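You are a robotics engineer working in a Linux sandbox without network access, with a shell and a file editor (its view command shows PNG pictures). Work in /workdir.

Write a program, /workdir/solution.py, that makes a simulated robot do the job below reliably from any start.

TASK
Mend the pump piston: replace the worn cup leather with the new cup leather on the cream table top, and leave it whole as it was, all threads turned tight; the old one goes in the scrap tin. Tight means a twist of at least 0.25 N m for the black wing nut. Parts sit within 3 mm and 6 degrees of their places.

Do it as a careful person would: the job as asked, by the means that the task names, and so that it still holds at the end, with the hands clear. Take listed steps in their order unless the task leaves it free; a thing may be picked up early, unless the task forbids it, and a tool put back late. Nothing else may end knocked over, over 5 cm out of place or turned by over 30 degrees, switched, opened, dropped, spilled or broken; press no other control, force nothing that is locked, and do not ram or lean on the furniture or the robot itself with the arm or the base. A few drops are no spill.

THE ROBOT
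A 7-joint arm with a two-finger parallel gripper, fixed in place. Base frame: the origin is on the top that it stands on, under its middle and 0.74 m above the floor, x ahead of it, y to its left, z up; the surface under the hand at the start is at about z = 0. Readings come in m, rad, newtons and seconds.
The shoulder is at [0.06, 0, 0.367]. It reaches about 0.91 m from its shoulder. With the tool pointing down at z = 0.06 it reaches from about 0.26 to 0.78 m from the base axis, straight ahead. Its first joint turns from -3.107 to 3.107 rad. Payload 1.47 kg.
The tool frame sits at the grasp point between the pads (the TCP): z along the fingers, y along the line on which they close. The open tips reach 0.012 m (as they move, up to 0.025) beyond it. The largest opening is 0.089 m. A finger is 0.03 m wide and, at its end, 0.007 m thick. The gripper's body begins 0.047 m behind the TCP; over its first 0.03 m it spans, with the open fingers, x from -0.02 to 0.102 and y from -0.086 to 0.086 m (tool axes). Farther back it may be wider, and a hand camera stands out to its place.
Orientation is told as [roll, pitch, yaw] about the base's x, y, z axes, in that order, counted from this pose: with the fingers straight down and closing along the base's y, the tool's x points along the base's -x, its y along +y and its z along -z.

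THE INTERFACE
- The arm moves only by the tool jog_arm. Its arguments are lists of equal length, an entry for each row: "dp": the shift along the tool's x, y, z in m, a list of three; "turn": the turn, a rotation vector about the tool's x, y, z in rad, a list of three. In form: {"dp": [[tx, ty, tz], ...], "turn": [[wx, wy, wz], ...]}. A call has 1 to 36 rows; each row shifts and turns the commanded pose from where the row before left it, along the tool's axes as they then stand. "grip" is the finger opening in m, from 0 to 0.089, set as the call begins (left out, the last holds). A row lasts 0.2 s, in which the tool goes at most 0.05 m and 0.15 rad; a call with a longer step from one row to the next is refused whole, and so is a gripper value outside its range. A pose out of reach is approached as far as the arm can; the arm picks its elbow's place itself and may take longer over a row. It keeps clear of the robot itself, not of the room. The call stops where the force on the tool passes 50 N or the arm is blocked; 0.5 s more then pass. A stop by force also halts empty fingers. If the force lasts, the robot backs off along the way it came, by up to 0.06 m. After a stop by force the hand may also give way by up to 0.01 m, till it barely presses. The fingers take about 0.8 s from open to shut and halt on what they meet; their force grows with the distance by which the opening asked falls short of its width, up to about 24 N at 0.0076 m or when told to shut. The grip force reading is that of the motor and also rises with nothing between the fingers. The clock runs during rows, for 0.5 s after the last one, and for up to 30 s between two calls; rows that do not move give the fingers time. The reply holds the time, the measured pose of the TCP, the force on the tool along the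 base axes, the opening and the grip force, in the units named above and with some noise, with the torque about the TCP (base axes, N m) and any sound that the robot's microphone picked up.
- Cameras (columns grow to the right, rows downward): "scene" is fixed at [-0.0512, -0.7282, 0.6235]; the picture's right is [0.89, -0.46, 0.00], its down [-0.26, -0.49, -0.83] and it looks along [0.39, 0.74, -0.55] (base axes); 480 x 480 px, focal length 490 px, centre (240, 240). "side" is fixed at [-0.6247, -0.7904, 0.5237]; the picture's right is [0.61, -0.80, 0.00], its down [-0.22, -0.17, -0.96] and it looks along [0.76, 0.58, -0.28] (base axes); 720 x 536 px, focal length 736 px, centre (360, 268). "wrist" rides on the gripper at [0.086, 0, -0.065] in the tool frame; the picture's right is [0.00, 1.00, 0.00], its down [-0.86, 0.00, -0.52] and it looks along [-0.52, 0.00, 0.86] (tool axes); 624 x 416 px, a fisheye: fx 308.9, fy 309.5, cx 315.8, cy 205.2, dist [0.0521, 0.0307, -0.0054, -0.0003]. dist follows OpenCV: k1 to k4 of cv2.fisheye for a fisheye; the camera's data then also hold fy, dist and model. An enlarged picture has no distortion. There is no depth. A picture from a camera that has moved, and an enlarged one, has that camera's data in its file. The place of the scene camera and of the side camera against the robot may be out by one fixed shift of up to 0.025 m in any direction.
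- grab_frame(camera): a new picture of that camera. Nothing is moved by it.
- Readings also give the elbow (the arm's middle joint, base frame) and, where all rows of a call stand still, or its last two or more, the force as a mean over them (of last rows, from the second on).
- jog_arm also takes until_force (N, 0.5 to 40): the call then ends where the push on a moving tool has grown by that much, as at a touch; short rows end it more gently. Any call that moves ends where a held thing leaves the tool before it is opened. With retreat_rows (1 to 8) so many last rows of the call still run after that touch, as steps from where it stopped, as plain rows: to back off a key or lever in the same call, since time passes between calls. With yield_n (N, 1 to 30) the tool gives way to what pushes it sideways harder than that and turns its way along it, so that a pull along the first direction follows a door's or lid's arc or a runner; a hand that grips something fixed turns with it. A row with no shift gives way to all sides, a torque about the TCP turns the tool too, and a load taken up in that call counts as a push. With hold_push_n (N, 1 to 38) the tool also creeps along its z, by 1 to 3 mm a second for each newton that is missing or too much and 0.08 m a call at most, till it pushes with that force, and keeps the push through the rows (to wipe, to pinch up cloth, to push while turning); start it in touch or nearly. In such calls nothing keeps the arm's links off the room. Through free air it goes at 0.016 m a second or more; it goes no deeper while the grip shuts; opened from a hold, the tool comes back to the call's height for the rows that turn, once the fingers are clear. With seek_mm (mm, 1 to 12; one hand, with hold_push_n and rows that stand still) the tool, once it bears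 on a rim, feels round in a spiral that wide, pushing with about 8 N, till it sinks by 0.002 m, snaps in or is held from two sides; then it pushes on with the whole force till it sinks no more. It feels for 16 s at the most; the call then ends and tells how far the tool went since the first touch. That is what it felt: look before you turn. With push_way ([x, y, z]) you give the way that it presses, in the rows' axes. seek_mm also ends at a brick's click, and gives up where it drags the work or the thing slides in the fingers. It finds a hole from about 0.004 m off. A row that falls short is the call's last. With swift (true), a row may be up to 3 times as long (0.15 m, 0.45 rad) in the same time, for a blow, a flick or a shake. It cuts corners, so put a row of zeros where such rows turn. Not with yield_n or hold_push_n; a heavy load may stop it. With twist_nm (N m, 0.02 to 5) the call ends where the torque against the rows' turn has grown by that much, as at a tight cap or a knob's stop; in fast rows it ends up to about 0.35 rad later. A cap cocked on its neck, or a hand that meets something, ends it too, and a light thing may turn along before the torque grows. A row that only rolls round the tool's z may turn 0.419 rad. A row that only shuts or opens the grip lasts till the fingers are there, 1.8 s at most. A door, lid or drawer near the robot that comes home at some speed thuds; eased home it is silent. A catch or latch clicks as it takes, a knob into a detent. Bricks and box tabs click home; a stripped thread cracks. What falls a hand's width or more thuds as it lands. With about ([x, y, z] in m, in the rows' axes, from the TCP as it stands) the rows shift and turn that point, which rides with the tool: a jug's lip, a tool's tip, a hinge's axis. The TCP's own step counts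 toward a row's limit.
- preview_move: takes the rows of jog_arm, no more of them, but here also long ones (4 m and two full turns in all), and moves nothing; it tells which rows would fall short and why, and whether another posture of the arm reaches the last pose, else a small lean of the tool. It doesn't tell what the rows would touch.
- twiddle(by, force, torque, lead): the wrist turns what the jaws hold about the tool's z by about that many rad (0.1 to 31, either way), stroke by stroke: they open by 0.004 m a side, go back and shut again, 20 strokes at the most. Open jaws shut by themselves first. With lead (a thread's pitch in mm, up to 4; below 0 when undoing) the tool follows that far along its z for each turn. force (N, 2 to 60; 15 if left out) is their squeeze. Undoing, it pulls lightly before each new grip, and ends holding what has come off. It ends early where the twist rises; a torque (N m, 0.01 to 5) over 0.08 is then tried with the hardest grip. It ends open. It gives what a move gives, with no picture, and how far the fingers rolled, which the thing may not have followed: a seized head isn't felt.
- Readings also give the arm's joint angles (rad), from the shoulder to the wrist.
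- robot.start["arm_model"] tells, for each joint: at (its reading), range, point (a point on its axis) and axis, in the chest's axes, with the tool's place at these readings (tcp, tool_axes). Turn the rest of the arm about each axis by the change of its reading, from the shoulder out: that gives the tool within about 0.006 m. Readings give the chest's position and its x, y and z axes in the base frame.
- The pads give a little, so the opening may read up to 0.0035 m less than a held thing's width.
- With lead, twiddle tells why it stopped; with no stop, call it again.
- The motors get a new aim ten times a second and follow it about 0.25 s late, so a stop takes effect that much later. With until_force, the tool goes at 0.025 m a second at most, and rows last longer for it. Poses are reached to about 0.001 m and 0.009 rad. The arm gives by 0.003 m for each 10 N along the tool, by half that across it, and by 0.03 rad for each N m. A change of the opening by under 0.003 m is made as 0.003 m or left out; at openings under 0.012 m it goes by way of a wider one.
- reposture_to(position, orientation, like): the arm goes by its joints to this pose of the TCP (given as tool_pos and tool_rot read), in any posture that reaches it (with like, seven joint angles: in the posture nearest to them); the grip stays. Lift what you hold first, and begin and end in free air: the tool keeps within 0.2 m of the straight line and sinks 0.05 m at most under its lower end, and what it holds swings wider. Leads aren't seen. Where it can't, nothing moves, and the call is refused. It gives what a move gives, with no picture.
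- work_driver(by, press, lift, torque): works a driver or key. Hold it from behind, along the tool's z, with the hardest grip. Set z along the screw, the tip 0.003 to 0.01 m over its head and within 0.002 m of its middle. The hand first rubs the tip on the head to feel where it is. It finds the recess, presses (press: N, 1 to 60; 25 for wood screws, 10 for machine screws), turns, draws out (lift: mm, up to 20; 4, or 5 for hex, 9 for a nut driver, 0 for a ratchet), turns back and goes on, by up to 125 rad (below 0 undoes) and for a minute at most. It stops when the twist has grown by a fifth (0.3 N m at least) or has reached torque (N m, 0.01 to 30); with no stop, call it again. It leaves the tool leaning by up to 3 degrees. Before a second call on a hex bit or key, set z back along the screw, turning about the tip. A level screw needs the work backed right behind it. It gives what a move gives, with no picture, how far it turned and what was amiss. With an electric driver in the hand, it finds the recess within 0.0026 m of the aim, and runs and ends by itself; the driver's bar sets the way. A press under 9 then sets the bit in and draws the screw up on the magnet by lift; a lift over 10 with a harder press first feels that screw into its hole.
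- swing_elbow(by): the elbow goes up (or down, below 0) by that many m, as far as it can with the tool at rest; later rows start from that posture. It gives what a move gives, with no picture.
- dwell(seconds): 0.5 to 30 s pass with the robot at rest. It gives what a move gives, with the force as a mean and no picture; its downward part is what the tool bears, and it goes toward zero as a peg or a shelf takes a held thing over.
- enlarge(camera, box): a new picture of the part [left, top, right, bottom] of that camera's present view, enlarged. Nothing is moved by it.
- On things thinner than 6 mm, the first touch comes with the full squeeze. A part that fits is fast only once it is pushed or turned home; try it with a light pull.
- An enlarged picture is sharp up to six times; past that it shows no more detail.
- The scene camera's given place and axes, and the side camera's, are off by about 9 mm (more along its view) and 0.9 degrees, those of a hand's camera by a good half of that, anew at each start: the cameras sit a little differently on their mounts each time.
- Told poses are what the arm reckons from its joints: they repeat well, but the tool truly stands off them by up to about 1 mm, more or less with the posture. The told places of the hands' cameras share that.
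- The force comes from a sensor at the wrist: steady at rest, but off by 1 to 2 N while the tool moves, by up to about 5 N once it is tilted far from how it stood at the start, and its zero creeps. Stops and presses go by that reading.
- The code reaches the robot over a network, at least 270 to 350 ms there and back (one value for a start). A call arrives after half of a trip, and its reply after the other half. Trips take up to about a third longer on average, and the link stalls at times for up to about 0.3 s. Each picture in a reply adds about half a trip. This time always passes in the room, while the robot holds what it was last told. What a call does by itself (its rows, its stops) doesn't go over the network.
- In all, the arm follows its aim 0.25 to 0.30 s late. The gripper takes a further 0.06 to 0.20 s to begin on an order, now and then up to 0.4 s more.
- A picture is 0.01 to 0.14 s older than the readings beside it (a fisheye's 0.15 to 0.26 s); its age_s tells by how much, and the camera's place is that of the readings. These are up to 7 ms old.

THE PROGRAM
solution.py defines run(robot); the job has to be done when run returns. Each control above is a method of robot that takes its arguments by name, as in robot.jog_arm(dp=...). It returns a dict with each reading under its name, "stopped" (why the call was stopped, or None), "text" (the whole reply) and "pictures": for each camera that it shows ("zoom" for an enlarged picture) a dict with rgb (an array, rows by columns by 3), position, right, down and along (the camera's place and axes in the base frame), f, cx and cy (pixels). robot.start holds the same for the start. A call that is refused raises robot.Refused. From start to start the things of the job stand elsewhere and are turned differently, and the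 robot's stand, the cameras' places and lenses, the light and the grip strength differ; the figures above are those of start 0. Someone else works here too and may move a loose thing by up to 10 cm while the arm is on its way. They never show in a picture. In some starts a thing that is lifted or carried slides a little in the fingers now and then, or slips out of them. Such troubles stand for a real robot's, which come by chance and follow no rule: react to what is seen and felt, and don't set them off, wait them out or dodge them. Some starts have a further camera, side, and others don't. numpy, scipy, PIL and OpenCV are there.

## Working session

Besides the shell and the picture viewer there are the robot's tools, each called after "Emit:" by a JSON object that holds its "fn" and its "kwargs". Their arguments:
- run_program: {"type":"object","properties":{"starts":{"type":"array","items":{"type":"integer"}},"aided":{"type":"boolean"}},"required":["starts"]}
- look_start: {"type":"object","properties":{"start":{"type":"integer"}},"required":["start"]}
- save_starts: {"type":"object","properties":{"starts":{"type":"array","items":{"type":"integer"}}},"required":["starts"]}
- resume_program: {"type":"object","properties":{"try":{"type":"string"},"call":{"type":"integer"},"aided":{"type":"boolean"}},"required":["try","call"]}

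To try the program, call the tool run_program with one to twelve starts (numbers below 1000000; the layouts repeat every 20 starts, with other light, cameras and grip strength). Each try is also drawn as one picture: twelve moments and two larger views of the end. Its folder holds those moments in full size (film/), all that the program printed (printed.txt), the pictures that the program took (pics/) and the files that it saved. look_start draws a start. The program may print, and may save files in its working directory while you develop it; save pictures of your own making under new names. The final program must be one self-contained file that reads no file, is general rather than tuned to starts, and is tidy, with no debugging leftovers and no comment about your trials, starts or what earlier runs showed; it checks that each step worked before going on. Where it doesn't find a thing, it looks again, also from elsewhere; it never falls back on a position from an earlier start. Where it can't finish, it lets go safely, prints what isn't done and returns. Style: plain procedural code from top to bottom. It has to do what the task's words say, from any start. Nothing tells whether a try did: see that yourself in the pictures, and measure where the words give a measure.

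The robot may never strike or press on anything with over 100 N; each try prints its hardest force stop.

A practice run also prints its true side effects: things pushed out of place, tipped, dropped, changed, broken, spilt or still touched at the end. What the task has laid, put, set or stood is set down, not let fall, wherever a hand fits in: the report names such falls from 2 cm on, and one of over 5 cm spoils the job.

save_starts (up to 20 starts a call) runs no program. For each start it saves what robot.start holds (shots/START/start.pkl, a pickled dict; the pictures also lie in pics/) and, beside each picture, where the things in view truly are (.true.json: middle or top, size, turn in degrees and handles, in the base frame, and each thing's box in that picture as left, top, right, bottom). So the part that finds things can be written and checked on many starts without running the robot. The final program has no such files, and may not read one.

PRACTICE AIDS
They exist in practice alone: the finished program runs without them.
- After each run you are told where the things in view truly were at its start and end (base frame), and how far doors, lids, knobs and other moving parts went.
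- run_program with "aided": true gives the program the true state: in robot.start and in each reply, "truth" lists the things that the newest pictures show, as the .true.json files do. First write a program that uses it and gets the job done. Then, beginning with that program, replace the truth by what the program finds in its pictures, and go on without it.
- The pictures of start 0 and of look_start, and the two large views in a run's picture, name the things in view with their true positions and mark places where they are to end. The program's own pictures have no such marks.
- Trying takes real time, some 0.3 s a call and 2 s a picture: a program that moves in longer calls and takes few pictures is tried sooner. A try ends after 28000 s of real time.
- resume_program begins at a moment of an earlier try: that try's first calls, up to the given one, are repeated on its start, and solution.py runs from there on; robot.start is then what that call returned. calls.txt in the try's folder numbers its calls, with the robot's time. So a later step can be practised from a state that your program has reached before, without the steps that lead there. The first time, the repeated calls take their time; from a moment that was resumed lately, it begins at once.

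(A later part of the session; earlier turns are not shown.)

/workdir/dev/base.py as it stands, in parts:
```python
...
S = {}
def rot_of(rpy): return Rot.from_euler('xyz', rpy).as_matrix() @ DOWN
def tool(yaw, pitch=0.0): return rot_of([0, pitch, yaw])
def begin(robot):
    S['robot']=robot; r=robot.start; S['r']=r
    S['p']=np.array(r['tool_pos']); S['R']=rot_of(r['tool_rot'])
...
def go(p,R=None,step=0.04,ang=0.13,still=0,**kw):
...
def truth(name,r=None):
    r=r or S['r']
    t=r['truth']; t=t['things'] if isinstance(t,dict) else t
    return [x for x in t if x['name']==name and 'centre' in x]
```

View /tmp/a.png

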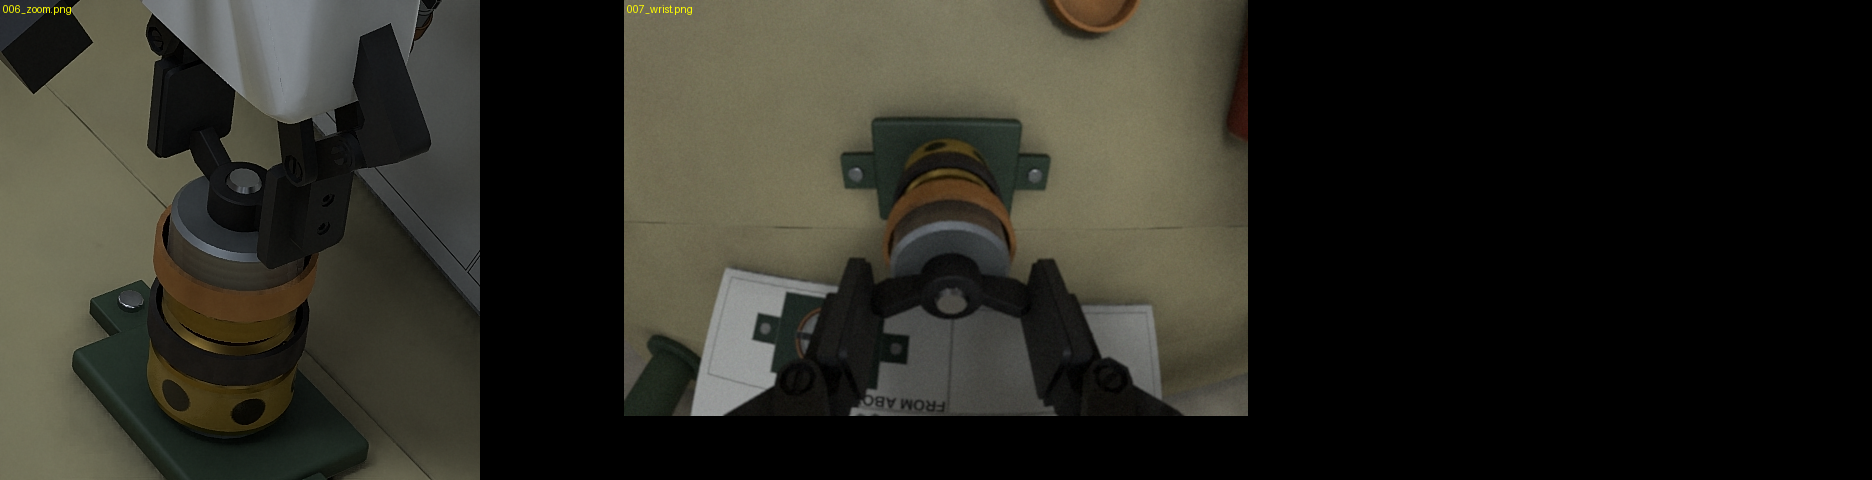

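View /workdir/runs/003_start0/film.png

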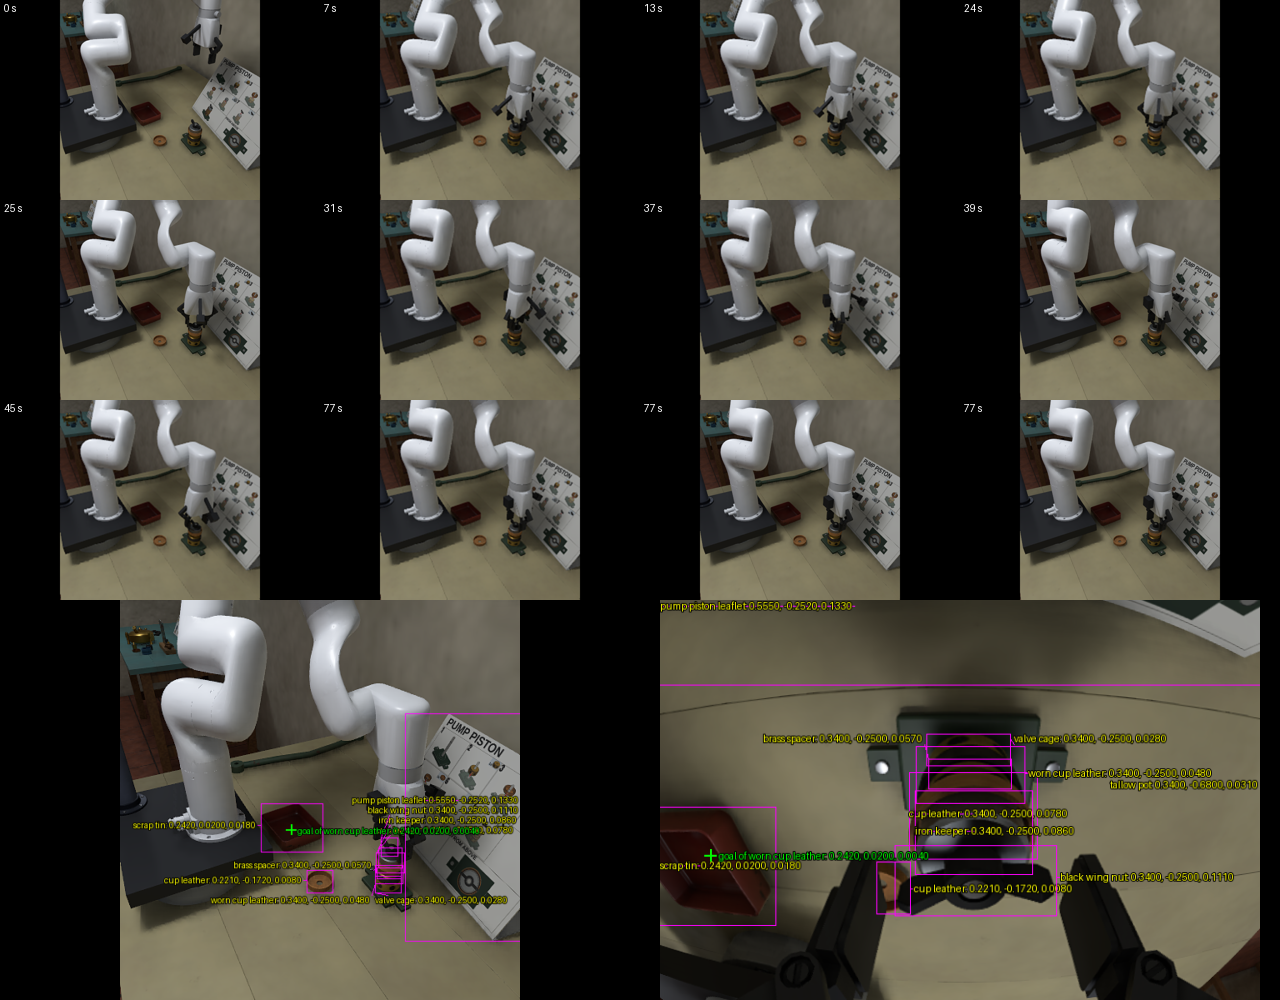

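```bash
cd /workdir; cat >> dev/base.py <<'EOF'
def show(r,tag=''):
    print(tag,'t',r['time'],'p',r['tool_pos'],'rot',r['tool_rot'],'F',r['force'],'M',r['ft_torque'],'w',r['gripper_width'],r['grasp_force'],r['stopped'] or '')
def tr(name,cam='wrist'):
    r=S['robot'].grab_frame(camera=cam); t=truth(name,r)
    return [(x['centre'],x['yaw'],x['tilt']) for x in t]
EOF
cat dev/base.py > solution.py; cat >> solution.py <<'EOF'
def run(robot):
    begin(robot)
    c=np.array(truth('valve cage')[0]['centre'])
    h=np.pi/2
    r=go([c[0],c[1],0.2],tool(0))
    r=go([c[0],c[1],0.2],tool(h),grip=0.04)
    r=go([c[0],c[1],0.1255],tool(h),still=3)
    show(r)
    r=go(S['p'],grip=0.0,still=4)
    print(r['text'])
    robot.enlarge(camera='scene',box=[285,260,365,360])
    robot.grab_frame(camera='wrist')
    for i in range(12):
        r=go(S['p'],tool(h+0.02*(i+1)),ang=0.05)
        show(r)
    print(tr('black wing nut'))
    for i in range(4):
        r=go(S['p'],tool(h+0.24+0.3*(i+1)),still=2)
        show(r)
    print(tr('black wing nut'))
    for i in range(4):
        r=go(S['p'],tool(h+0.24+0.3*(3-i)),still=2)
        show(r)
    for i in range(20):
        r=go(S['p'],tool(h+0.24-0.03*(i+1)),ang=0.05)
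        show(r)
        if abs(r['ft_torque'][2])>0.5: break
    print(tr('black wing nut'))
    r=go(S['p'],grip=0.07,still=3)
    print(tr('black wing nut'))
EOF
```

```text
(no output)
```

Emit:
{"fn": "run_program", "kwargs": {"starts": [0], "aided": true}}

```text
start 0: the program ran to its end; ended at 65 s after 51 calls; force stops 0; side effects: none; picture: runs/004_start0/film.png
truly, at the start (base frame, m): valve cage middle [0.34, -0.25, 0.028], turned -90.0 degrees; cup leather middle [0.221, -0.172, 0.008], turned 17.0 degrees; brass spacer middle [0.34, -0.25, 0.057], turned -90.0 degrees; cup leather middle [0.34, -0.25, 0.077], turned -90.0 degrees; iron keeper middle [0.34, -0.25, 0.086], turned -90.0 degrees; black wing nut middle [0.34, -0.25, 0.108], turned -90.0 degrees; worn cup leather middle [0.34, -0.25, 0.048], turned -90.0 degrees; scrap tin top [0.242, 0.02, 0.004], turned -86.0 degrees; pump piston leaflet middle [0.555, -0.252, 0.133], turned -97.0 degrees; scrap tin middle [0.242, 0.02, 0.018], turned -86.0 degrees
truly, at the end (base frame, m): valve cage middle [0.34, -0.25, 0.028], turned -90.0 degrees; cup leather middle [0.221, -0.172, 0.008], turned 17.0 degrees; brass spacer middle [0.34, -0.25, 0.057], turned -90.0 degrees; cup leather middle [0.34, -0.249, 0.077], turned -90.0 degrees; iron keeper middle [0.34, -0.25, 0.086], turned -90.0 degrees; black wing nut middle [0.34, -0.25, 0.108], turned -87.0 degrees; worn cup leather middle [0.34, -0.25, 0.048], turned -90.0 degrees; scrap tin top [0.242, 0.02, 0.004], turned -86.0 degrees; pump piston leaflet middle [0.555, -0.252, 0.133], turned -97.0 degrees; scrap tin middle [0.242, 0.02, 0.018], turned -86.0 degrees; tallow pot middle [0.34, -0.68, 0.031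], turned -90.0 degrees
2504, 0.1257] rot [-0.002, 0.0, 1.81] F [-0.4, -0.2, 0.5] M [-0.01, -0.01, 0.03] w 0.0212 23.8 
 t 40.8 p [0.3398, -0.2504, 0.1257] rot [-0.002, 0.0, 1.784] F [-0.2, -0.1, 0.0] M [0.01, -0.02, 0.02] w 0.0212 24.2 
 t 41.9 p [0.3398, -0.2504, 0.1257] rot [-0.002, 0.0, 1.747] F [0.1, 0.0, 0.3] M [-0.01, 0.0, 0.04] w 0.0212 24.1 
 t 43.0 p [0.3398, -0.2504, 0.1255] rot [-0.002, 0.0, 1.722] F [0.1, -0.4, 0.2] M [0.01, 0.06, 0.01] w 0.0212 24.3 
 t 44.1 p [0.3398, -0.2504, 0.1255] rot [-0.002, 0.0, 1.691] F [-0.1, 0.0, 0.2] M [0.0, 0.02, 0.02] w 0.0212 24.1 
 t 45.1 p [0.3398, -0.2504, 0.1255] rot [-0.002, 0.0, 1.662] F [0.1, -0.4, 0.2] M [0.01, 0.0, 0.02] w 0.0212 24.1 
 t 46.2 p [0.3398, -0.2504, 0.1255] rot [-0.002, 0.0, 1.632] F [0.0, -0.4, 0.2] M [0.0, 0.03, 0.04] w 0.0212 24.1 
 t 47.3 p [0.3398, -0.2504, 0.1255] rot [-0.002, 0.0, 1.602] F [0.2, -0.4, 0.1] M [-0.02, 0.09, 0.04] w 0.0212 23.3 
 t 48.4 p [0.3397, -0.2504, 0.1255] rot [-0.002, 0.0, 1.573] F [-0.2, -0.5, 0.0] M [-0.01, 0.03, 0.03] w 0.0212 24.1 
 t 49.5 p [0.3397, -0.2504, 0.1255] rot [-0.002, 0.0, 1.541] F [0.0, 0.4, 0.3] M [-0.02, 0.01, 0.0] w 0.0212 24.3 
 t 50.5 p [0.3397, -0.2504, 0.1254] rot [-0.002, 0.0, 1.51] F [0.1, -0.1, 0.4] M [0.04, -0.02, 0.01] w 0.0212 23.4 
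 t 51.6 p [0.3397, -0.2504, 0.1254] rot [-0.002, 0.0, 1.48] F [0.0, 0.2, 0.2] M [0.04, -0.04, -0.01] w 0.0212 24.0 
 t 52.7 p [0.3397, -0.2504, 0.1254] rot [-0.002, 0.0, 1.454] F [-0.1, -0.2, 0.2] M [0.08, -0.01, -0.01] w 0.0212 24.0 
 t 53.8 p [0.3396, -0.2504, 0.1254] rot [-0.002, 0.0, 1.424] F [0.1, -0.4, 0.2] M [0.04, 0.01, -0.01] w 0.0212 24.1 
 t 55.0 p [0.3396, -0.2504, 0.1254] rot [-0.002, 0.0, 1.389] F [-0.2, -0.5, -0.1] M [-0.07, 0.03, 0.07] w 0.0212 24.1 
 t 56.1 p [0.3396, -0.2504, 0.1254] rot [-0.002, 0.0, 1.363] F [-0.6, 0.1, 0.4] M [-0.02, -0.02, 0.08] w 0.0212 23.7 
 t 57.1 p [0.3396, -0.2504, 0.1254] rot [-0.002, 0.0, 1.333] F [-0.3, 0.0, 0.5] M [-0.02, 0.0, 0.07] w 0.0212 23.9 
 t 58.2 p [0.3396, -0.2504, 0.1254] rot [-0.002, 0.002, 1.3] F [0.3, -1.0, 0.1] M [0.03, -0.02, 0.03] w 0.0212 24.1 
 t 59.3 p [0.3395, -0.2504, 0.1254] rot [-0.002, 0.0, 1.274] F [0.0, -0.4, 0.1] M [-0.03, 0.03, 0.09] w 0.0212 24.0 
 t 60.4 p [0.3395, -0.2504, 0.1254] rot [-0.002, 0.0, 1.244] F [-0.2, -0.7, 0.2] M [0.11, -0.03, 0.09] w 0.0212 24.2 
 t 61.4 p [0.3395, -0.2504, 0.1254] rot [-0.002, 0.0, 1.211] F [-0.6, 0.3, 0.4] M [0.04, -0.02, 0.12] w 0.0212 24.1 
[([0.34, -0.25, 0.108], -87.0, 0)]
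[([0.34, -0.25, 0.108], -87.0, 0)]
```

```bash
cd /workdir; cat $(ls -d runs/* | tail -1)/printed.txt
```

```text
 t 7.3 p [0.3398, -0.2506, 0.1255] rot [-0.002, -0.002, 1.567] F [0.2, -0.1, 0.1] M [0.02, 0.03, 0.0] w 0.0396 0.0 
time: 9.6
tool_pos: [0.3395, -0.2506, 0.1255]
tool_rot: [0.0, -0.002, 1.567]
force: [-0.7, -0.3, 0.6]
mean force: [-0.36, -0.04, 0.58]
ft_torque: [0.03, -0.05, -0.02]
gripper_width: 0.0229
grasp_force: 23.6
joint angles: [-2.599, -0.379, 1.955, 2.552, 0.707, 0.559, 0.328]
elbow: [0.1941, 0.024, 0.632]
joints allow a turn about the tool's z of: [2.967, -3.665]
chest position: [-0.0, 0.0001, 0.3668]
chest axes: [[1.0, 0.0, 0.0], [0.0, 1.0, 0.0], [0.0, 0.0, 1.0]]
 t 11.8 p [0.3396, -0.2506, 0.1255] rot [0.0, -0.002, 1.585] F [0.7, -0.7, 0.0] M [-0.01, 0.14, -0.03] w 0.0229 23.5 
 t 12.9 p [0.3396, -0.2506, 0.1255] rot [0.0, -0.002, 1.606] F [0.0, -0.1, 0.7] M [0.03, 0.01, 0.01] w 0.0229 23.6 
 t 13.9 p [0.3396, -0.2506, 0.1255] rot [0.0, -0.002, 1.625] F [0.1, -0.4, 0.1] M [0.05, -0.02, -0.07] w 0.0229 23.7 
 t 15.0 p [0.3396, -0.2506, 0.1255] rot [0.0, -0.002, 1.646] F [0.8, -0.7, 0.0] M [-0.02, 0.12, -0.03] w 0.0229 23.8 
 t 16.1 p [0.3396, -0.2506, 0.1255] rot [0.0, -0.002, 1.663] F [0.2, -0.1, 0.6] M [-0.04, 0.05, 0.07] w 0.0229 24.2 
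 t 17.2 p [0.3397, -0.2506, 0.1255] rot [0.0, -0.002, 1.684] F [-0.7, 0.6, 2.4] M [0.03, -0.08, -0.03] w 0.0229 24.3 
 t 18.3 p [0.3397, -0.2503, 0.1257] rot [0.0, -0.002, 1.707] F [0.0, -1.0, 0.1] M [0.03, 0.01, 0.04] w 0.0216 24.0 
 t 19.3 p [0.3397, -0.2503, 0.1257] rot [0.002, -0.001, 1.728] F [-0.1, -0.5, 0.4] M [0.0, -0.01, -0.04] w 0.0216 24.2 
 t 20.4 p [0.3397, -0.2503, 0.1257] rot [0.002, -0.002, 1.745] F [0.2, -0.4, 0.1] M [0.01, 0.01, -0.03] w 0.0216 23.9 
 t 21.5 p [0.3397, -0.2503, 0.1257] rot [0.002, -0.001, 1.766] F [0.3, -0.4, 0.2] M [0.01, 0.03, -0.03] w 0.0216 23.8 
 t 22.6 p [0.3398, -0.2503, 0.1257] rot [0.002, -0.002, 1.784] F [-0.1, -0.3, 0.4] M [0.03, 0.0, 0.01] w 0.0216 24.7 
 t 23.6 p [0.3398, -0.2503, 0.1257] rot [0.001, -0.001, 1.805] F [-0.2, 0.0, 0.6] M [0.02, -0.01, -0.04] w 0.0216 23.8 
[([0.34, -0.25, 0.108], -52.0, 0)]
 t 26.1 p [0.34, -0.2502, 0.1258] rot [0.002, -0.002, 2.112] F [0.9, -0.3, 0.0] M [-0.06, 0.1, 0.04] w 0.0216 23.9 
 t 27.9 p [0.3403, -0.25, 0.1258] rot [0.002, -0.002, 2.412] F [1.3, 2.3, 0.7] M [0.05, -0.03, -0.01] w 0.0212 23.3 
 t 29.8 p [0.3404, -0.2499, 0.1259] rot [-0.002, -0.004, 2.71] F [1.0, 2.3, 0.7] M [0.03, -0.02, -0.01] w 0.0212 23.9 
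 t 31.7 p [0.3405, -0.2496, 0.1259] rot [-0.003, -0.002, 3.011] F [0.9, 2.9, 1.1] M [0.01, 0.01, -0.01] w 0.0212 23.6 
[([0.34, -0.25, 0.108], 16.0, 0)]
 t 34.1 p [0.3404, -0.2499, 0.1259] rot [-0.002, 0.0, 2.712] F [1.6, 2.2, 0.0] M [0.15, -0.11, 0.02] w 0.0212 23.9 
 t 36.0 p [0.3402, -0.2501, 0.1258] rot [-0.002, 0.001, 2.411] F [1.3, 2.6, 0.1] M [0.17, -0.1, 0.02] w 0.0212 23.6 
 t 37.9 p [0.34, -0.2502, 0.1258] rot [-0.002, 0.0, 2.107] F [0.7, 0.0, 0.0] M [-0.03, 0.16, 0.03] w 0.0212 23.6 
 t 39.7 p [0.3398, -0.2504, 0.1257] rot [-0.002, 0.0, 1.81] F [-0.4, -0.2, 0.5] M [-0.01, -0.01, 0.03] w 0.0212 23.8 
 t 40.8 p [0.3398, -0.2504, 0.1257] rot [-0.002, 0.0, 1.784] F [-0.2, -0.1, 0.0] M [0.01, -0.02, 0.02] w 0.0212 24.2 
 t 41.9 p [0.3398, -0.2504, 0.1257] rot [-0.002, 0.0, 1.747] F [0.1, 0.0, 0.3] M [-0.01, 0.0, 0.04] w 0.0212 24.1 
 t 43.0 p [0.3398, -0.2504, 0.1255] rot [-0.002, 0.0, 1.722] F [0.1, -0.4, 0.2] M [0.01, 0.06, 0.01] w 0.0212 24.3 
 t 44.1 p [0.3398, -0.2504, 0.1255] rot [-0.002, 0.0, 1.691] F [-0.1, 0.0, 0.2] M [0.0, 0.02, 0.02] w 0.0212 24.1 
 t 45.1 p [0.3398, -0.2504, 0.1255] rot [-0.002, 0.0, 1.662] F [0.1, -0.4, 0.2] M [0.01, 0.0, 0.02] w 0.0212 24.1 
 t 46.2 p [0.3398, -0.2504, 0.1255] rot [-0.002, 0.0, 1.632] F [0.0, -0.4, 0.2] M [0.0, 0.03, 0.04] w 0.0212 24.1 
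 t 47.3 p [0.3398, -0.2504, 0.1255] rot [-0.002, 0.0, 1.602] F [0.2, -0.4, 0.1] M [-0.02, 0.09, 0.04] w 0.0212 23.3 
 t 48.4 p [0.3397, -0.2504, 0.1255] rot [-0.002, 0.0, 1.573] F [-0.2, -0.5, 0.0] M [-0.01, 0.03, 0.03] w 0.0212 24.1 
 t 49.5 p [0.3397, -0.2504, 0.1255] rot [-0.002, 0.0, 1.541] F [0.0, 0.4, 0.3] M [-0.02, 0.01, 0.0] w 0.0212 24.3 
 t 50.5 p [0.3397, -0.2504, 0.1254] rot [-0.002, 0.0, 1.51] F [0.1, -0.1, 0.4] M [0.04, -0.02, 0.01] w 0.0212 23.4 
 t 51.6 p [0.3397, -0.2504, 0.1254] rot [-0.002, 0.0, 1.48] F [0.0, 0.2, 0.2] M [0.04, -0.04, -0.01] w 0.0212 24.0 
 t 52.7 p [0.3397, -0.2504, 0.1254] rot [-0.002, 0.0, 1.454] F [-0.1, -0.2, 0.2] M [0.08, -0.01, -0.01] w 0.0212 24.0 
 t 53.8 p [0.3396, -0.2504, 0.1254] rot [-0.002, 0.0, 1.424] F [0.1, -0.4, 0.2] M [0.04, 0.01, -0.01] w 0.0212 24.1 
 t 55.0 p [0.3396, -0.2504, 0.1254] rot [-0.002, 0.0, 1.389] F [-0.2, -0.5, -0.1] M [-0.07, 0.03, 0.07] w 0.0212 24.1 
 t 56.1 p [0.3396, -0.2504, 0.1254] rot [-0.002, 0.0, 1.363] F [-0.6, 0.1, 0.4] M [-0.02, -0.02, 0.08] w 0.0212 23.7 
 t 57.1 p [0.3396, -0.2504, 0.1254] rot [-0.002, 0.0, 1.333] F [-0.3, 0.0, 0.5] M [-0.02, 0.0, 0.07] w 0.0212 23.9 
 t 58.2 p [0.3396, -0.2504, 0.1254] rot [-0.002, 0.002, 1.3] F [0.3, -1.0, 0.1] M [0.03, -0.02, 0.03] w 0.0212 24.1 
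 t 59.3 p [0.3395, -0.2504, 0.1254] rot [-0.002, 0.0, 1.274] F [0.0, -0.4, 0.1] M [-0.03, 0.03, 0.09] w 0.0212 24.0 
 t 60.4 p [0.3395, -0.2504, 0.1254] rot [-0.002, 0.0, 1.244] F [-0.2, -0.7, 0.2] M [0.11, -0.03, 0.09] w 0.0212 24.2 
 t 61.4 p [0.3395, -0.2504, 0.1254] rot [-0.002, 0.0, 1.211] F [-0.6, 0.3, 0.4] M [0.04, -0.02, 0.12] w 0.0212 24.1 
[([0.34, -0.25, 0.108], -87.0, 0)]
[([0.34, -0.25, 0.108], -87.0, 0)]
```

```bash
cd /workdir; cat dev/base.py > solution.py; cat >> solution.py <<'EOF'
def sync():
    r=S['r']; S['p']=np.array(r['tool_pos']); S['R']=rot_of(r['tool_rot'])
def run(robot):
    begin(robot)
    c=np.array(truth('valve cage')[0]['centre'])
    h=np.pi/2-np.pi/8
    r=go([c[0],c[1],0.2],tool(0))
    r=go([c[0],c[1],0.2],tool(h),grip=0.04)
    r=go([c[0],c[1],0.1255],tool(h),still=3)
    show(r)
    r=go(S['p'],grip=0.0,still=4)
    show(r)
    robot.grab_frame(camera='wrist')
    for i in range(30):
        r=go(S['p'],tool(h-0.03*(i+1)),ang=0.05)
        show(r)
        r=robot.dwell(seconds=0.5); print('    ',r['ft_torque'], tr('black wing nut') if i%3==0 else '')
        if abs(r['ft_torque'][2])>0.6: break
    print(tr('black wing nut'))
    h2=h-0.03*(i+1)
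    for i in range(25):
        r=go(S['p'],tool(h2+0.03*(i+1)),ang=0.05)
        show(r)
        if i%3==0: print(tr('black wing nut'))
    r=go(S['p'],grip=0.07,still=3)
    print(tr('black wing nut'))
EOF
```

```text
(no output)
```

Emit:
{"fn": "run_program", "kwargs": {"starts": [0], "aided": true}}

```text
start 0: the program ran to its end; ended at 95 s after 87 calls; force stops 0; side effects: none; picture: runs/005_start0/film.png
truly, at the start (base frame, m): valve cage middle [0.34, -0.25, 0.028], turned -90.0 degrees; cup leather middle [0.221, -0.172, 0.008], turned 17.0 degrees; brass spacer middle [0.34, -0.25, 0.057], turned -90.0 degrees; cup leather middle [0.34, -0.25, 0.077], turned -90.0 degrees; iron keeper middle [0.34, -0.25, 0.086], turned -90.0 degrees; black wing nut middle [0.34, -0.25, 0.108], turned -90.0 degrees; worn cup leather middle [0.34, -0.25, 0.048], turned -90.0 degrees; scrap tin top [0.242, 0.02, 0.004], turned -86.0 degrees; pump piston leaflet middle [0.555, -0.252, 0.133], turned -97.0 degrees; scrap tin middle [0.242, 0.02, 0.018], turned -86.0 degrees
truly, at the end (base frame, m): valve cage middle [0.34, -0.25, 0.028], turned -90.0 degrees; cup leather middle [0.221, -0.172, 0.008], turned 17.0 degrees; brass spacer middle [0.34, -0.25, 0.057], turned -90.0 degrees; cup leather middle [0.34, -0.25, 0.077], turned -90.0 degrees; iron keeper middle [0.34, -0.25, 0.086], turned -90.0 degrees; black wing nut middle [0.34, -0.25, 0.108], turned -115.0 degrees; worn cup leather middle [0.34, -0.25, 0.047], turned -90.0 degrees; scrap tin top [0.242, 0.02, 0.004], turned -86.0 degrees; pump piston leaflet middle [0.555, -0.252, 0.133], turned -97.0 degrees; scrap tin middle [0.242, 0.02, 0.018], turned -86.0 degrees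; tallow pot middle [0.34, -0.68, 0.031], turned -90.0 degrees
0.126] rot [0.002, 0.002, 0.803] F [0.4, -0.5, 0.2] M [-0.04, -0.1, -0.32] w 0.022 24.2 
[([0.34, -0.25, 0.108], -116.0, 0)]
 t 70.4 p [0.3394, -0.2502, 0.126] rot [0.002, 0.002, 0.838] F [-0.1, 0.0, 0.7] M [0.03, 0.0, -0.31] w 0.022 23.4 
 t 71.5 p [0.3394, -0.2502, 0.126] rot [0.002, 0.002, 0.866] F [0.1, -0.1, 0.9] M [0.02, 0.07, -0.27] w 0.0223 23.8 
 t 72.6 p [0.3394, -0.2503, 0.1259] rot [0.002, 0.002, 0.895] F [0.1, -0.4, 0.7] M [0.02, 0.0, -0.24] w 0.0223 23.7 
[([0.34, -0.25, 0.108], -116.0, 0)]
 t 74.3 p [0.3393, -0.2504, 0.1259] rot [0.002, 0.002, 0.925] F [-0.3, 0.3, 2.1] M [0.05, 0.03, -0.26] w 0.0223 23.1 
 t 75.4 p [0.3392, -0.2505, 0.1259] rot [0.002, 0.002, 0.957] F [0.1, -0.1, 0.9] M [0.02, 0.08, -0.21] w 0.0229 23.8 
 t 76.5 p [0.3393, -0.2504, 0.1258] rot [0.002, 0.002, 0.992] F [0.3, -0.8, 0.2] M [-0.03, -0.1, -0.18] w 0.0229 24.1 
[([0.34, -0.25, 0.108], -116.0, 0)]
 t 78.1 p [0.3394, -0.2504, 0.1258] rot [0.002, 0.002, 1.019] F [0.1, 0.0, 0.4] M [0.0, -0.01, -0.23] w 0.0229 23.3 
 t 79.1 p [0.3394, -0.2504, 0.1258] rot [0.002, 0.002, 1.05] F [-0.1, 0.2, 1.2] M [-0.03, -0.05, -0.19] w 0.0229 24.4 
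 t 80.2 p [0.3394, -0.2504, 0.1257] rot [0.002, 0.002, 1.08] F [0.2, -0.3, 0.5] M [0.01, -0.01, -0.18] w 0.0229 23.5 
[([0.34, -0.25, 0.108], -116.0, 0)]
 t 81.9 p [0.3394, -0.2505, 0.1257] rot [0.002, 0.002, 1.112] F [0.2, -0.3, 0.5] M [-0.02, -0.07, -0.17] w 0.0229 23.8 
 t 83.0 p [0.3394, -0.2506, 0.1257] rot [0.002, 0.002, 1.143] F [0.0, 0.0, 1.1] M [0.02, 0.0, -0.16] w 0.0229 23.8 
 t 84.1 p [0.3394, -0.2506, 0.1257] rot [0.002, 0.002, 1.168] F [-0.1, -0.6, 0.1] M [0.0, 0.02, -0.15] w 0.0229 23.5 
[([0.34, -0.25, 0.108], -115.0, 0)]
 t 85.7 p [0.3396, -0.2503, 0.1257] rot [0.002, 0.003, 1.205] F [-0.2, -0.7, 0.2] M [-0.04, -0.05, -0.08] w 0.0229 23.4 
 t 86.8 p [0.3396, -0.2503, 0.1257] rot [0.002, 0.003, 1.23] F [-0.2, 0.0, 0.4] M [-0.02, -0.05, -0.11] w 0.0229 24.1 
 t 87.8 p [0.3396, -0.2504, 0.1257] rot [0.002, 0.003, 1.267] F [0.1, -0.4, 0.2] M [0.02, 0.01, -0.08] w 0.0229 24.0 
[([0.34, -0.25, 0.108], -115.0, 0)]
 t 89.5 p [0.3396, -0.2503, 0.1257] rot [0.002, 0.004, 1.293] F [0.0, 0.1, 0.8] M [0.01, 0.01, -0.07] w 0.0229 23.6 
 t 90.5 p [0.3396, -0.2503, 0.1256] rot [0.002, 0.004, 1.325] F [0.0, 0.0, 0.4] M [-0.01, 0.05, -0.07] w 0.0223 23.7 
 t 91.6 p [0.3396, -0.2504, 0.1256] rot [0.002, 0.004, 1.354] F [-0.3, 0.0, 1.0] M [0.06, 0.05, -0.02] w 0.0223 23.6 
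[([0.34, -0.25, 0.108], -115.0, 0)]
[([0.34, -0.25, 0.108], -115.0, 0)]
```

```bash
cd /workdir; cat $(ls -d runs/* | tail -1)/printed.txt
```

```text
 t 6.7 p [0.3398, -0.2504, 0.1262] rot [0.004, -0.002, 1.175] F [0.1, -0.1, 0.1] M [0.02, 0.01, 0.0] w 0.0396 0.0 
 t 9.0 p [0.3394, -0.2502, 0.1262] rot [0.005, -0.003, 1.175] F [-1.1, 0.4, 0.3] M [0.04, 0.12, 0.0] w 0.0212 23.6 
 t 10.6 p [0.3393, -0.2502, 0.1262] rot [0.0, -0.002, 1.152] F [-0.3, -1.1, 0.2] M [0.04, -0.04, 0.16] w 0.0212 24.4 
     [0.03, -0.07, 0.05] [([0.34, -0.25, 0.108], -91.0, 0)]
 t 13.6 p [0.3393, -0.2502, 0.1262] rot [0.0, -0.002, 1.124] F [0.0, 0.0, 1.0] M [0.0, 0.0, 0.16] w 0.0212 24.1 
     [0.03, 0.05, 0.16] 
 t 16.0 p [0.3393, -0.2502, 0.1262] rot [0.0, -0.003, 1.09] F [-0.1, -0.5, 0.3] M [0.06, 0.01, 0.2] w 0.0212 23.9 
     [-0.06, -0.03, -0.05] 
 t 18.4 p [0.3393, -0.2501, 0.1262] rot [0.0, -0.003, 1.067] F [-0.1, -0.5, 0.1] M [0.03, -0.09, 0.14] w 0.0212 23.9 
     [0.08, 0.1, 0.17] [([0.34, -0.25, 0.108], -96.0, 0)]
 t 21.4 p [0.3393, -0.2501, 0.1262] rot [0.0, -0.003, 1.037] F [-0.2, -0.4, 0.2] M [0.06, 0.04, 0.25] w 0.0212 23.7 
     [0.11, 0.1, 0.19] 
 t 23.8 p [0.3393, -0.2501, 0.1262] rot [0.0, -0.003, 1.009] F [-0.4, 0.0, 0.4] M [0.01, -0.02, 0.29] w 0.0212 24.3 
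     [0.01, 0.08, 0.15] 
 t 26.2 p [0.3393, -0.25, 0.1262] rot [0.0, -0.002, 0.976] F [0.0, -0.2, 0.1] M [0.03, 0.01, 0.27] w 0.0212 23.7 
     [0.13, 0.07, 0.25] [([0.34, -0.25, 0.108], -100.0, 0)]
 t 29.2 p [0.3393, -0.25, 0.1262] rot [-0.002, -0.002, 0.951] F [-0.1, 0.0, 0.0] M [0.03, 0.01, 0.31] w 0.0216 24.2 
     [-0.02, 0.05, 0.2] 
 t 31.6 p [0.3393, -0.25, 0.1261] rot [-0.002, -0.002, 0.918] F [-0.8, 0.2, 0.9] M [0.11, 0.03, 0.37] w 0.0216 23.9 
     [0.18, 0.02, 0.26] 
 t 34.1 p [0.3393, -0.2499, 0.1261] rot [-0.002, -0.002, 0.89] F [-0.5, -0.3, 0.4] M [0.08, -0.01, 0.39] w 0.0216 23.6 
     [0.15, 0.1, 0.29] [([0.34, -0.25, 0.108], -104.0, 0)]
 t 37.1 p [0.3395, -0.25, 0.1261] rot [-0.002, -0.002, 0.862] F [-0.5, -0.1, 1.0] M [0.1, 0.02, 0.37] w 0.0216 24.2 
     [-0.13, -0.06, 0.2] 
 t 39.5 p [0.3395, -0.25, 0.1261] rot [-0.002, -0.002, 0.83] F [-0.1, -0.5, 0.0] M [-0.09, 0.0, 0.48] w 0.0216 24.3 
     [-0.2, -0.02, 0.27] 
 t 41.9 p [0.3396, -0.2499, 0.1261] rot [-0.002, -0.002, 0.798] F [-0.7, 0.3, 1.4] M [0.16, 0.11, 0.44] w 0.0216 24.0 
     [-0.05, -0.05, 0.26] [([0.34, -0.25, 0.108], -108.0, 0)]
 t 44.9 p [0.3396, -0.2499, 0.1261] rot [-0.002, -0.002, 0.773] F [0.2, -1.5, 0.1] M [0.08, -0.03, 0.48] w 0.0216 23.9 
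     [-0.17, 0.02, 0.29] 
 t 47.3 p [0.3396, -0.2499, 0.1261] rot [0.0, -0.002, 0.745] F [-0.1, -0.4, 0.1] M [-0.22, -0.01, 0.5] w 0.0216 24.6 
     [0.32, 0.06, 0.48] 
 t 49.7 p [0.3396, -0.2499, 0.1261] rot [0.0, -0.002, 0.717] F [0.0, -1.3, 0.1] M [0.21, -0.01, 0.58] w 0.0216 24.3 
     [0.18, -0.04, 0.38] [([0.34, -0.25, 0.108], -112.0, 0)]
 t 52.7 p [0.3396, -0.2499, 0.126] rot [0.002, -0.002, 0.686] F [-0.3, 0.0, 0.3] M [0.24, 0.04, 0.64] w 0.022 23.9 
     [0.23, 0.06, 0.54] 
 t 55.3 p [0.3396, -0.25, 0.126] rot [0.002, -0.004, 0.651] F [1.4, 2.3, 0.1] M [-0.3, -0.01, 0.44] w 0.022 24.5 
     [-0.06, -0.05, 0.38] 
 t 57.7 p [0.3397, -0.25, 0.126] rot [0.004, -0.002, 0.63] F [-0.3, -0.1, 0.1] M [0.44, -0.08, 0.86] w 0.0223 23.7 
     [0.38, -0.09, 0.61] [([0.34, -0.25, 0.108], -116.0, 0)]
[([0.34, -0.25, 0.108], -116.0, 0)]
 t 61.2 p [0.3397, -0.2499, 0.126] rot [0.0, 0.002, 0.639] F [1.0, 2.4, 0.7] M [0.05, 0.0, 0.16] w 0.022 24.0 
[([0.34, -0.25, 0.108], -116.0, 0)]
 t 62.9 p [0.3395, -0.25, 0.126] rot [0.002, 0.0, 0.667] F [0.2, 0.3, 0.2] M [0.04, 0.0, 0.06] w 0.0216 24.1 
 t 64.0 p [0.3394, -0.2501, 0.126] rot [0.001, 0.002, 0.691] F [-0.5, 0.0, 0.5] M [-0.01, 0.0, -0.07] w 0.0212 23.6 
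 t 65.0 p [0.3395, -0.2501, 0.126] rot [0.002, 0.002, 0.717] F [-0.2, 0.2, 1.0] M [0.02, 0.02, -0.21] w 0.0212 23.5 
[([0.34, -0.25, 0.108], -116.0, 0)]
 t 66.7 p [0.3394, -0.2501, 0.126] rot [0.001, 0.002, 0.745] F [0.2, -0.2, 0.3] M [-0.01, -0.09, -0.29] w 0.0216 24.3 
 t 67.8 p [0.3394, -0.2501, 0.126] rot [0.002, 0.002, 0.773] F [0.1, 0.0, 0.4] M [0.04, 0.03, -0.36] w 0.0216 23.9 
 t 68.8 p [0.3394, -0.2502, 0.126] rot [0.002, 0.002, 0.803] F [0.4, -0.5, 0.2] M [-0.04, -0.1, -0.32] w 0.022 24.2 
[([0.34, -0.25, 0.108], -116.0, 0)]
 t 70.4 p [0.3394, -0.2502, 0.126] rot [0.002, 0.002, 0.838] F [-0.1, 0.0, 0.7] M [0.03, 0.0, -0.31] w 0.022 23.4 
 t 71.5 p [0.3394, -0.2502, 0.126] rot [0.002, 0.002, 0.866] F [0.1, -0.1, 0.9] M [0.02, 0.07, -0.27] w 0.0223 23.8 
 t 72.6 p [0.3394, -0.2503, 0.1259] rot [0.002, 0.002, 0.895] F [0.1, -0.4, 0.7] M [0.02, 0.0, -0.24] w 0.0223 23.7 
[([0.34, -0.25, 0.108], -116.0, 0)]
 t 74.3 p [0.3393, -0.2504, 0.1259] rot [0.002, 0.002, 0.925] F [-0.3, 0.3, 2.1] M [0.05, 0.03, -0.26] w 0.0223 23.1 
 t 75.4 p [0.3392, -0.2505, 0.1259] rot [0.002, 0.002, 0.957] F [0.1, -0.1, 0.9] M [0.02, 0.08, -0.21] w 0.0229 23.8 
 t 76.5 p [0.3393, -0.2504, 0.1258] rot [0.002, 0.002, 0.992] F [0.3, -0.8, 0.2] M [-0.03, -0.1, -0.18] w 0.0229 24.1 
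[([0.34, -0.25, 0.108], -116.0, 0)]
 t 78.1 p [0.3394, -0.2504, 0.1258] rot [0.002, 0.002, 1.019] F [0.1, 0.0, 0.4] M [0.0, -0.01, -0.23] w 0.0229 23.3 
 t 79.1 p [0.3394, -0.2504, 0.1258] rot [0.002, 0.002, 1.05] F [-0.1, 0.2, 1.2] M [-0.03, -0.05, -0.19] w 0.0229 24.4 
 t 80.2 p [0.3394, -0.2504, 0.1257] rot [0.002, 0.002, 1.08] F [0.2, -0.3, 0.5] M [0.01, -0.01, -0.18] w 0.0229 23.5 
[([0.34, -0.25, 0.108], -116.0, 0)]
 t 81.9 p [0.3394, -0.2505, 0.1257] rot [0.002, 0.002, 1.112] F [0.2, -0.3, 0.5] M [-0.02, -0.07, -0.17] w 0.0229 23.8 
 t 83.0 p [0.3394, -0.2506, 0.1257] rot [0.002, 0.002, 1.143] F [0.0, 0.0, 1.1] M [0.02, 0.0, -0.16] w 0.0229 23.8 
 t 84.1 p [0.3394, -0.2506, 0.1257] rot [0.002, 0.002, 1.168] F [-0.1, -0.6, 0.1] M [0.0, 0.02, -0.15] w 0.0229 23.5 
[([0.34, -0.25, 0.108], -115.0, 0)]
 t 85.7 p [0.3396, -0.2503, 0.1257] rot [0.002, 0.003, 1.205] F [-0.2, -0.7, 0.2] M [-0.04, -0.05, -0.08] w 0.0229 23.4 
 t 86.8 p [0.3396, -0.2503, 0.1257] rot [0.002, 0.003, 1.23] F [-0.2, 0.0, 0.4] M [-0.02, -0.05, -0.11] w 0.0229 24.1 
 t 87.8 p [0.3396, -0.2504, 0.1257] rot [0.002, 0.003, 1.267] F [0.1, -0.4, 0.2] M [0.02, 0.01, -0.08] w 0.0229 24.0 
[([0.34, -0.25, 0.108], -115.0, 0)]
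 t 89.5 p [0.3396, -0.2503, 0.1257] rot [0.002, 0.004, 1.293] F [0.0, 0.1, 0.8] M [0.01, 0.01, -0.07] w 0.0229 23.6 
 t 90.5 p [0.3396, -0.2503, 0.1256] rot [0.002, 0.004, 1.325] F [0.0, 0.0, 0.4] M [-0.01, 0.05, -0.07] w 0.0223 23.7 
 t 91.6 p [0.3396, -0.2504, 0.1256] rot [0.002, 0.004, 1.354] F [-0.3, 0.0, 1.0] M [0.06, 0.05, -0.02] w 0.0223 23.6 
[([0.34, -0.25, 0.108], -115.0, 0)]
[([0.34, -0.25, 0.108], -115.0, 0)]
```

```bash
cd /workdir; cat > dev/motion.py <<'EOF'
import numpy as np, cv2, pickle, time
from scipy.spatial.transform import Rotation as Rot
DOWN = np.diag([-1.0, 1.0, -1.0])
SH = np.array([0.06,0.0])
S = {}
def wrap(a): return (a+np.pi)%(2*np.pi)-np.pi
def frame(heading, lean=0.0):
    return Rot.from_euler('z',heading+np.pi).as_matrix() @ DOWN @ Rot.from_euler('y',lean).as_matrix()
def note(r):
    S['r']=r; S['p']=np.array(r['tool_pos']); S['R']=Rot.from_euler('xyz',r['tool_rot']).as_matrix()@DOWN
    return r
def azi(p): return np.arctan2(p[1]-SH[1],p[0]-SH[0])
def heading_now():
    y=S['R'][:,1]; h=np.arctan2(y[0],-y[1])
    q=S['r']['joint angles']
    guess=azi(S['p'])-q[6]
    return guess+wrap(h-guess)
def lean_now():
    return Rot.from_matrix(frame(heading_now()).T@S['R']).as_rotvec()[1]
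def jog(poses,still=0,**kw):
    p,R=S['p'],S['R']; dp=[];tu=[]
    for p1,R1 in poses:
        dp.append((R.T@(p1-p)).tolist()); tu.append(Rot.from_matrix(R.T@R1).as_rotvec().tolist()); p,R=p1,R1
    dp+=[[0,0,0]]*still; tu+=[[0,0,0]]*still
    for i in range(0,len(dp),36):
        r=note(S['robot'].jog_arm(dp=dp[i:i+36],turn=tu[i:i+36],**kw))
        if r['stopped']: break
    return r
def go(p,heading=None,lean=None,step=0.04,still=0,**kw):
    p=np.array(p,float); p0=S['p']; h0=heading_now(); l0=lean_now()
    h=h0 if heading is None else heading; l=l0 if lean is None else lean
    a0,a1=azi(p0),azi(p); r0,r1=np.hypot(*(p0[:2]-SH)),np.hypot(*(p[:2]-SH))
    dist=np.linalg.norm([(a1-a0)*max(r0,r1),r1-r0,p[2]-p0[2]])
    n=max(1,int(np.ceil(max(dist/step,np.hypot(h-h0,l-l0)/0.13))))
    poses=[]
    for t in np.arange(1,n+1)/n:
        a=a0+(a1-a0)*t; rr=r0+(r1-r0)*t
        poses.append((np.array([SH[0]+rr*np.cos(a),SH[1]+rr*np.sin(a),p0[2]+(p[2]-p0[2])*t]),frame(h0+(h-h0)*t,l0+(l-l0)*t)))
    return jog(poses,still,**kw)
def grip(w,n=1): return jog([],n,grip=w)
def roll(by,rise=0.0,rate=0.4,still=0,**kw):
    n=int(np.ceil(abs(by)/rate))
    return note(S['robot'].jog_arm(dp=[[0,0,-rise/n]]*n+[[0,0,0]]*still,turn=[[0,0,-by/n]]*n+[[0,0,0]]*still,**kw))
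def begin(robot):
    S['robot']=robot; note(robot.start)
def truth(name,r=None):
    r=r or S['r']
    return [x for x in r['truth'] if x['name']==name and 'centre' in x]
def show(r,tag=''):
    print(tag,'t',r['time'],'p',r['tool_pos'],'rot',r['tool_rot'],'F',r.get('mean force',r['force']),'M',r['ft_torque'],'w',r['gripper_width'],r['grasp_force'],'q',r['joint angles'],r['stopped'] or '')
def tr(name,cam='wrist'):
    r=S['robot'].grab_frame(camera=cam); t=truth(name,r)
    return [(x['centre'],x['yaw'],x['tilt']) for x in t]
EOF
cat dev/motion.py > solution.py; cat >> solution.py <<'EOF'
def run(robot):
    begin(robot)
    t0=time.time()
    c=np.array(truth('valve cage')[0]['centre']); wy=np.radians(truth('black wing nut')[0]['yaw'])
    a=azi(c)
    p=np.array([SH[0]+0.3*np.cos(a),0.3*np.sin(a),0.42])
    r=note(robot.reposture_to(position=p.tolist(),orientation=[0,0,wrap(a+np.pi/2+np.pi)],like=[a,-0.4,0,2.2,0,1.4,-np.pi/2]))
    show(r,'repost'); print(r['text'])
    print('heading',heading_now(),a+np.pi/2, lean_now())
    robot.grab_frame(camera='wrist')
    h=wy+np.pi/8
    while h<a-np.pi+0.3: h+=np.pi
    while h>a+0.3: h-=np.pi
    r=go([c[0],c[1],0.2],h,0,grip=0.045); show(r)
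    z=0.1255
    for k in range(24):
        r=go([c[0],c[1],z],h,0,step=0.02); show(r,'at')
        r=grip(0.0); show(r,'shut')
        try:
            r=roll(np.pi,0.001,rate=0.4,still=2)
        except robot.Refused as e:
            print('refused',e); r=roll(np.pi,0.001,rate=0.14,still=2)
        show(r,'turned')
        r=go(S['p']+[0,0,0.002],still=3); show(r,'pull')
        print(k,tr('black wing nut'),time.time()-t0)
        if r['mean force'][2]>-2 and k>2: break
        r=go(S['p']-[0,0,0.002])
        grip(0.068); z+=0.001
        roll(-np.pi)
    r=go(S['p']+[0,0,0.01],still=3); show(r,'up')
    print(tr('black wing nut'))
    robot.enlarge(camera='wrist',box=[200,170,420,390])
EOF
```

```text
(no output)
```

Emit:
{"fn": "run_program", "kwargs": {"starts": [0], "aided": true}}

```text
start 0: the program ran to its end; ended at 171 s after 99 calls; force stops 0; side effects: gal piston nut is still touched; picture: runs/006_start0/film.png
truly, at the start (base frame, m): valve cage middle [0.34, -0.25, 0.028], turned -90.0 degrees; cup leather middle [0.221, -0.172, 0.008], turned 17.0 degrees; brass spacer middle [0.34, -0.25, 0.057], turned -90.0 degrees; cup leather middle [0.34, -0.25, 0.077], turned -90.0 degrees; iron keeper middle [0.34, -0.25, 0.086], turned -90.0 degrees; black wing nut middle [0.34, -0.25, 0.108], turned -90.0 degrees; worn cup leather middle [0.34, -0.25, 0.048], turned -90.0 degrees; scrap tin top [0.242, 0.02, 0.004], turned -86.0 degrees; pump piston leaflet middle [0.555, -0.252, 0.133], turned -97.0 degrees; scrap tin middle [0.242, 0.02, 0.018], turned -86.0 degrees
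truly, at the end (base frame, m): valve cage middle [0.34, -0.25, 0.028], turned -90.0 degrees; cup leather middle [0.221, -0.172, 0.008], turned 17.0 degrees; brass spacer middle [0.34, -0.25, 0.057], turned -90.0 degrees; cup leather middle [0.34, -0.25, 0.078], turned -90.0 degrees; iron keeper middle [0.34, -0.25, 0.086], turned -90.0 degrees; black wing nut middle [0.34, -0.25, 0.118], turned -89.0 degrees; worn cup leather middle [0.34, -0.25, 0.048], turned -90.0 degrees; scrap tin top [0.242, 0.02, 0.004], turned -86.0 degrees; pump piston leaflet middle [0.555, -0.252, 0.133], turned -97.0 degrees; scrap tin middle [0.242, 0.02, 0.018], turned -86.0 degrees; tallow pot middle [0.34, -0.68, 0.031], turned -90.0 degrees
2498, 0.1342] rot [0.002, 0.003, 1.969] F [0.0, -0.1, 0.0] M [0.01, 0.0, 0.01] w 0.0677 0.1 q [-0.838, 0.091, 0.108, 2.595, -0.031, 0.456, 0.469] 
shut t 136.0 p [0.3399, -0.2497, 0.1349] rot [-0.004, 0.0, 1.967] F [0.33, 0.16, 0.59] M [0.02, 0.01, 0.02] w 0.0212 24.5 q [-0.841, 0.087, 0.11, 2.595, -0.014, 0.457, 0.454] 
turned t 138.9 p [0.3397, -0.2488, 0.1357] rot [-0.002, 0.005, -1.171] F [-0.7, 3.33, 2.48] M [0.03, -0.02, -0.04] w 0.0212 23.7 q [-1.145, 0.093, 0.407, 2.592, -0.08, 0.471, -2.641] 
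pull t 140.5 p [0.3396, -0.2488, 0.1357] rot [0.002, 0.003, -1.169] F [1.16, 2.12, -3.64] M [0.04, 0.09, -0.03] w 0.0212 23.3 q [-1.145, 0.091, 0.407, 2.595, -0.075, 0.466, -2.648] 
9 [([0.34, -0.25, 0.117], -89.0, 0)] 149.5502963066101
at t 147.8 p [0.3398, -0.2498, 0.1355] rot [-0.002, -0.002, 1.967] F [-0.1, -0.1, 0.2] M [0.01, -0.02, 0.0] w 0.068 0.1 q [-0.84, 0.086, 0.106, 2.595, -0.016, 0.463, 0.454] 
shut t 149.5 p [0.3404, -0.2504, 0.1353] rot [0.003, 0.003, 1.967] F [0.49, -0.16, 0.21] M [0.0, -0.01, 0.0] w 0.0212 23.5 q [-0.834, 0.087, 0.105, 2.594, -0.031, 0.459, 0.471] 
turned t 152.4 p [0.3394, -0.2482, 0.136] rot [0.0, 0.002, -1.168] F [-0.62, 3.52, 2.62] M [0.17, -0.1, -0.03] w 0.0212 24.2 q [-1.129, 0.087, 0.391, 2.597, -0.073, 0.466, -2.648] 
pull t 154.0 p [0.3395, -0.2482, 0.136] rot [-0.002, 0.004, -1.169] F [-1.03, 2.58, -2.05] M [0.13, -0.13, 0.02] w 0.0212 23.7 q [-1.127, 0.087, 0.391, 2.597, -0.073, 0.468, -2.646] 
10 [([0.34, -0.25, 0.118], 91.0, 0)] 163.23023867607117
at t 161.3 p [0.3398, -0.2507, 0.1366] rot [0.005, 0.005, 1.967] F [-0.1, -0.1, 0.1] M [0.01, -0.03, 0.0] w 0.0677 0.1 q [-0.826, 0.082, 0.094, 2.595, -0.031, 0.464, 0.469] 
shut t 162.9 p [0.3401, -0.2504, 0.1365] rot [0.004, 0.005, 1.968] F [0.6, 0.19, 0.2] M [0.03, -0.05, 0.0] w 0.0212 23.5 q [-0.826, 0.082, 0.094, 2.595, -0.03, 0.463, 0.469] 
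turned t 165.8 p [0.3391, -0.2481, 0.1377] rot [0.002, -0.002, -1.168] F [-0.12, 4.69, 2.86] M [0.19, -0.11, -0.02] w 0.0212 24.3 q [-0.969, 0.077, 0.237, 2.601, -0.038, 0.466, -2.672] 
pull t 167.5 p [0.3392, -0.2481, 0.1377] rot [0.0, 0.0, -1.168] F [0.65, 4.01, -1.82] M [0.14, -0.14, -0.02] w 0.0212 24.1 q [-0.969, 0.077, 0.236, 2.601, -0.04, 0.468, -2.67] 
11 [([0.34, -0.25, 0.118], -89.0, 0)] 175.4722137451172
up t 169.8 p [0.3388, -0.2473, 0.1426] rot [-0.004, 0.002, -1.166] F [6.01, 0.05, -15.35] M [0.03, -0.1, 0.02] w 0.0212 23.8 q [-0.965, 0.059, 0.237, 2.599, -0.035, 0.489, -2.676] 
[([0.34, -0.25, 0.118], -89.0, 0)]
```

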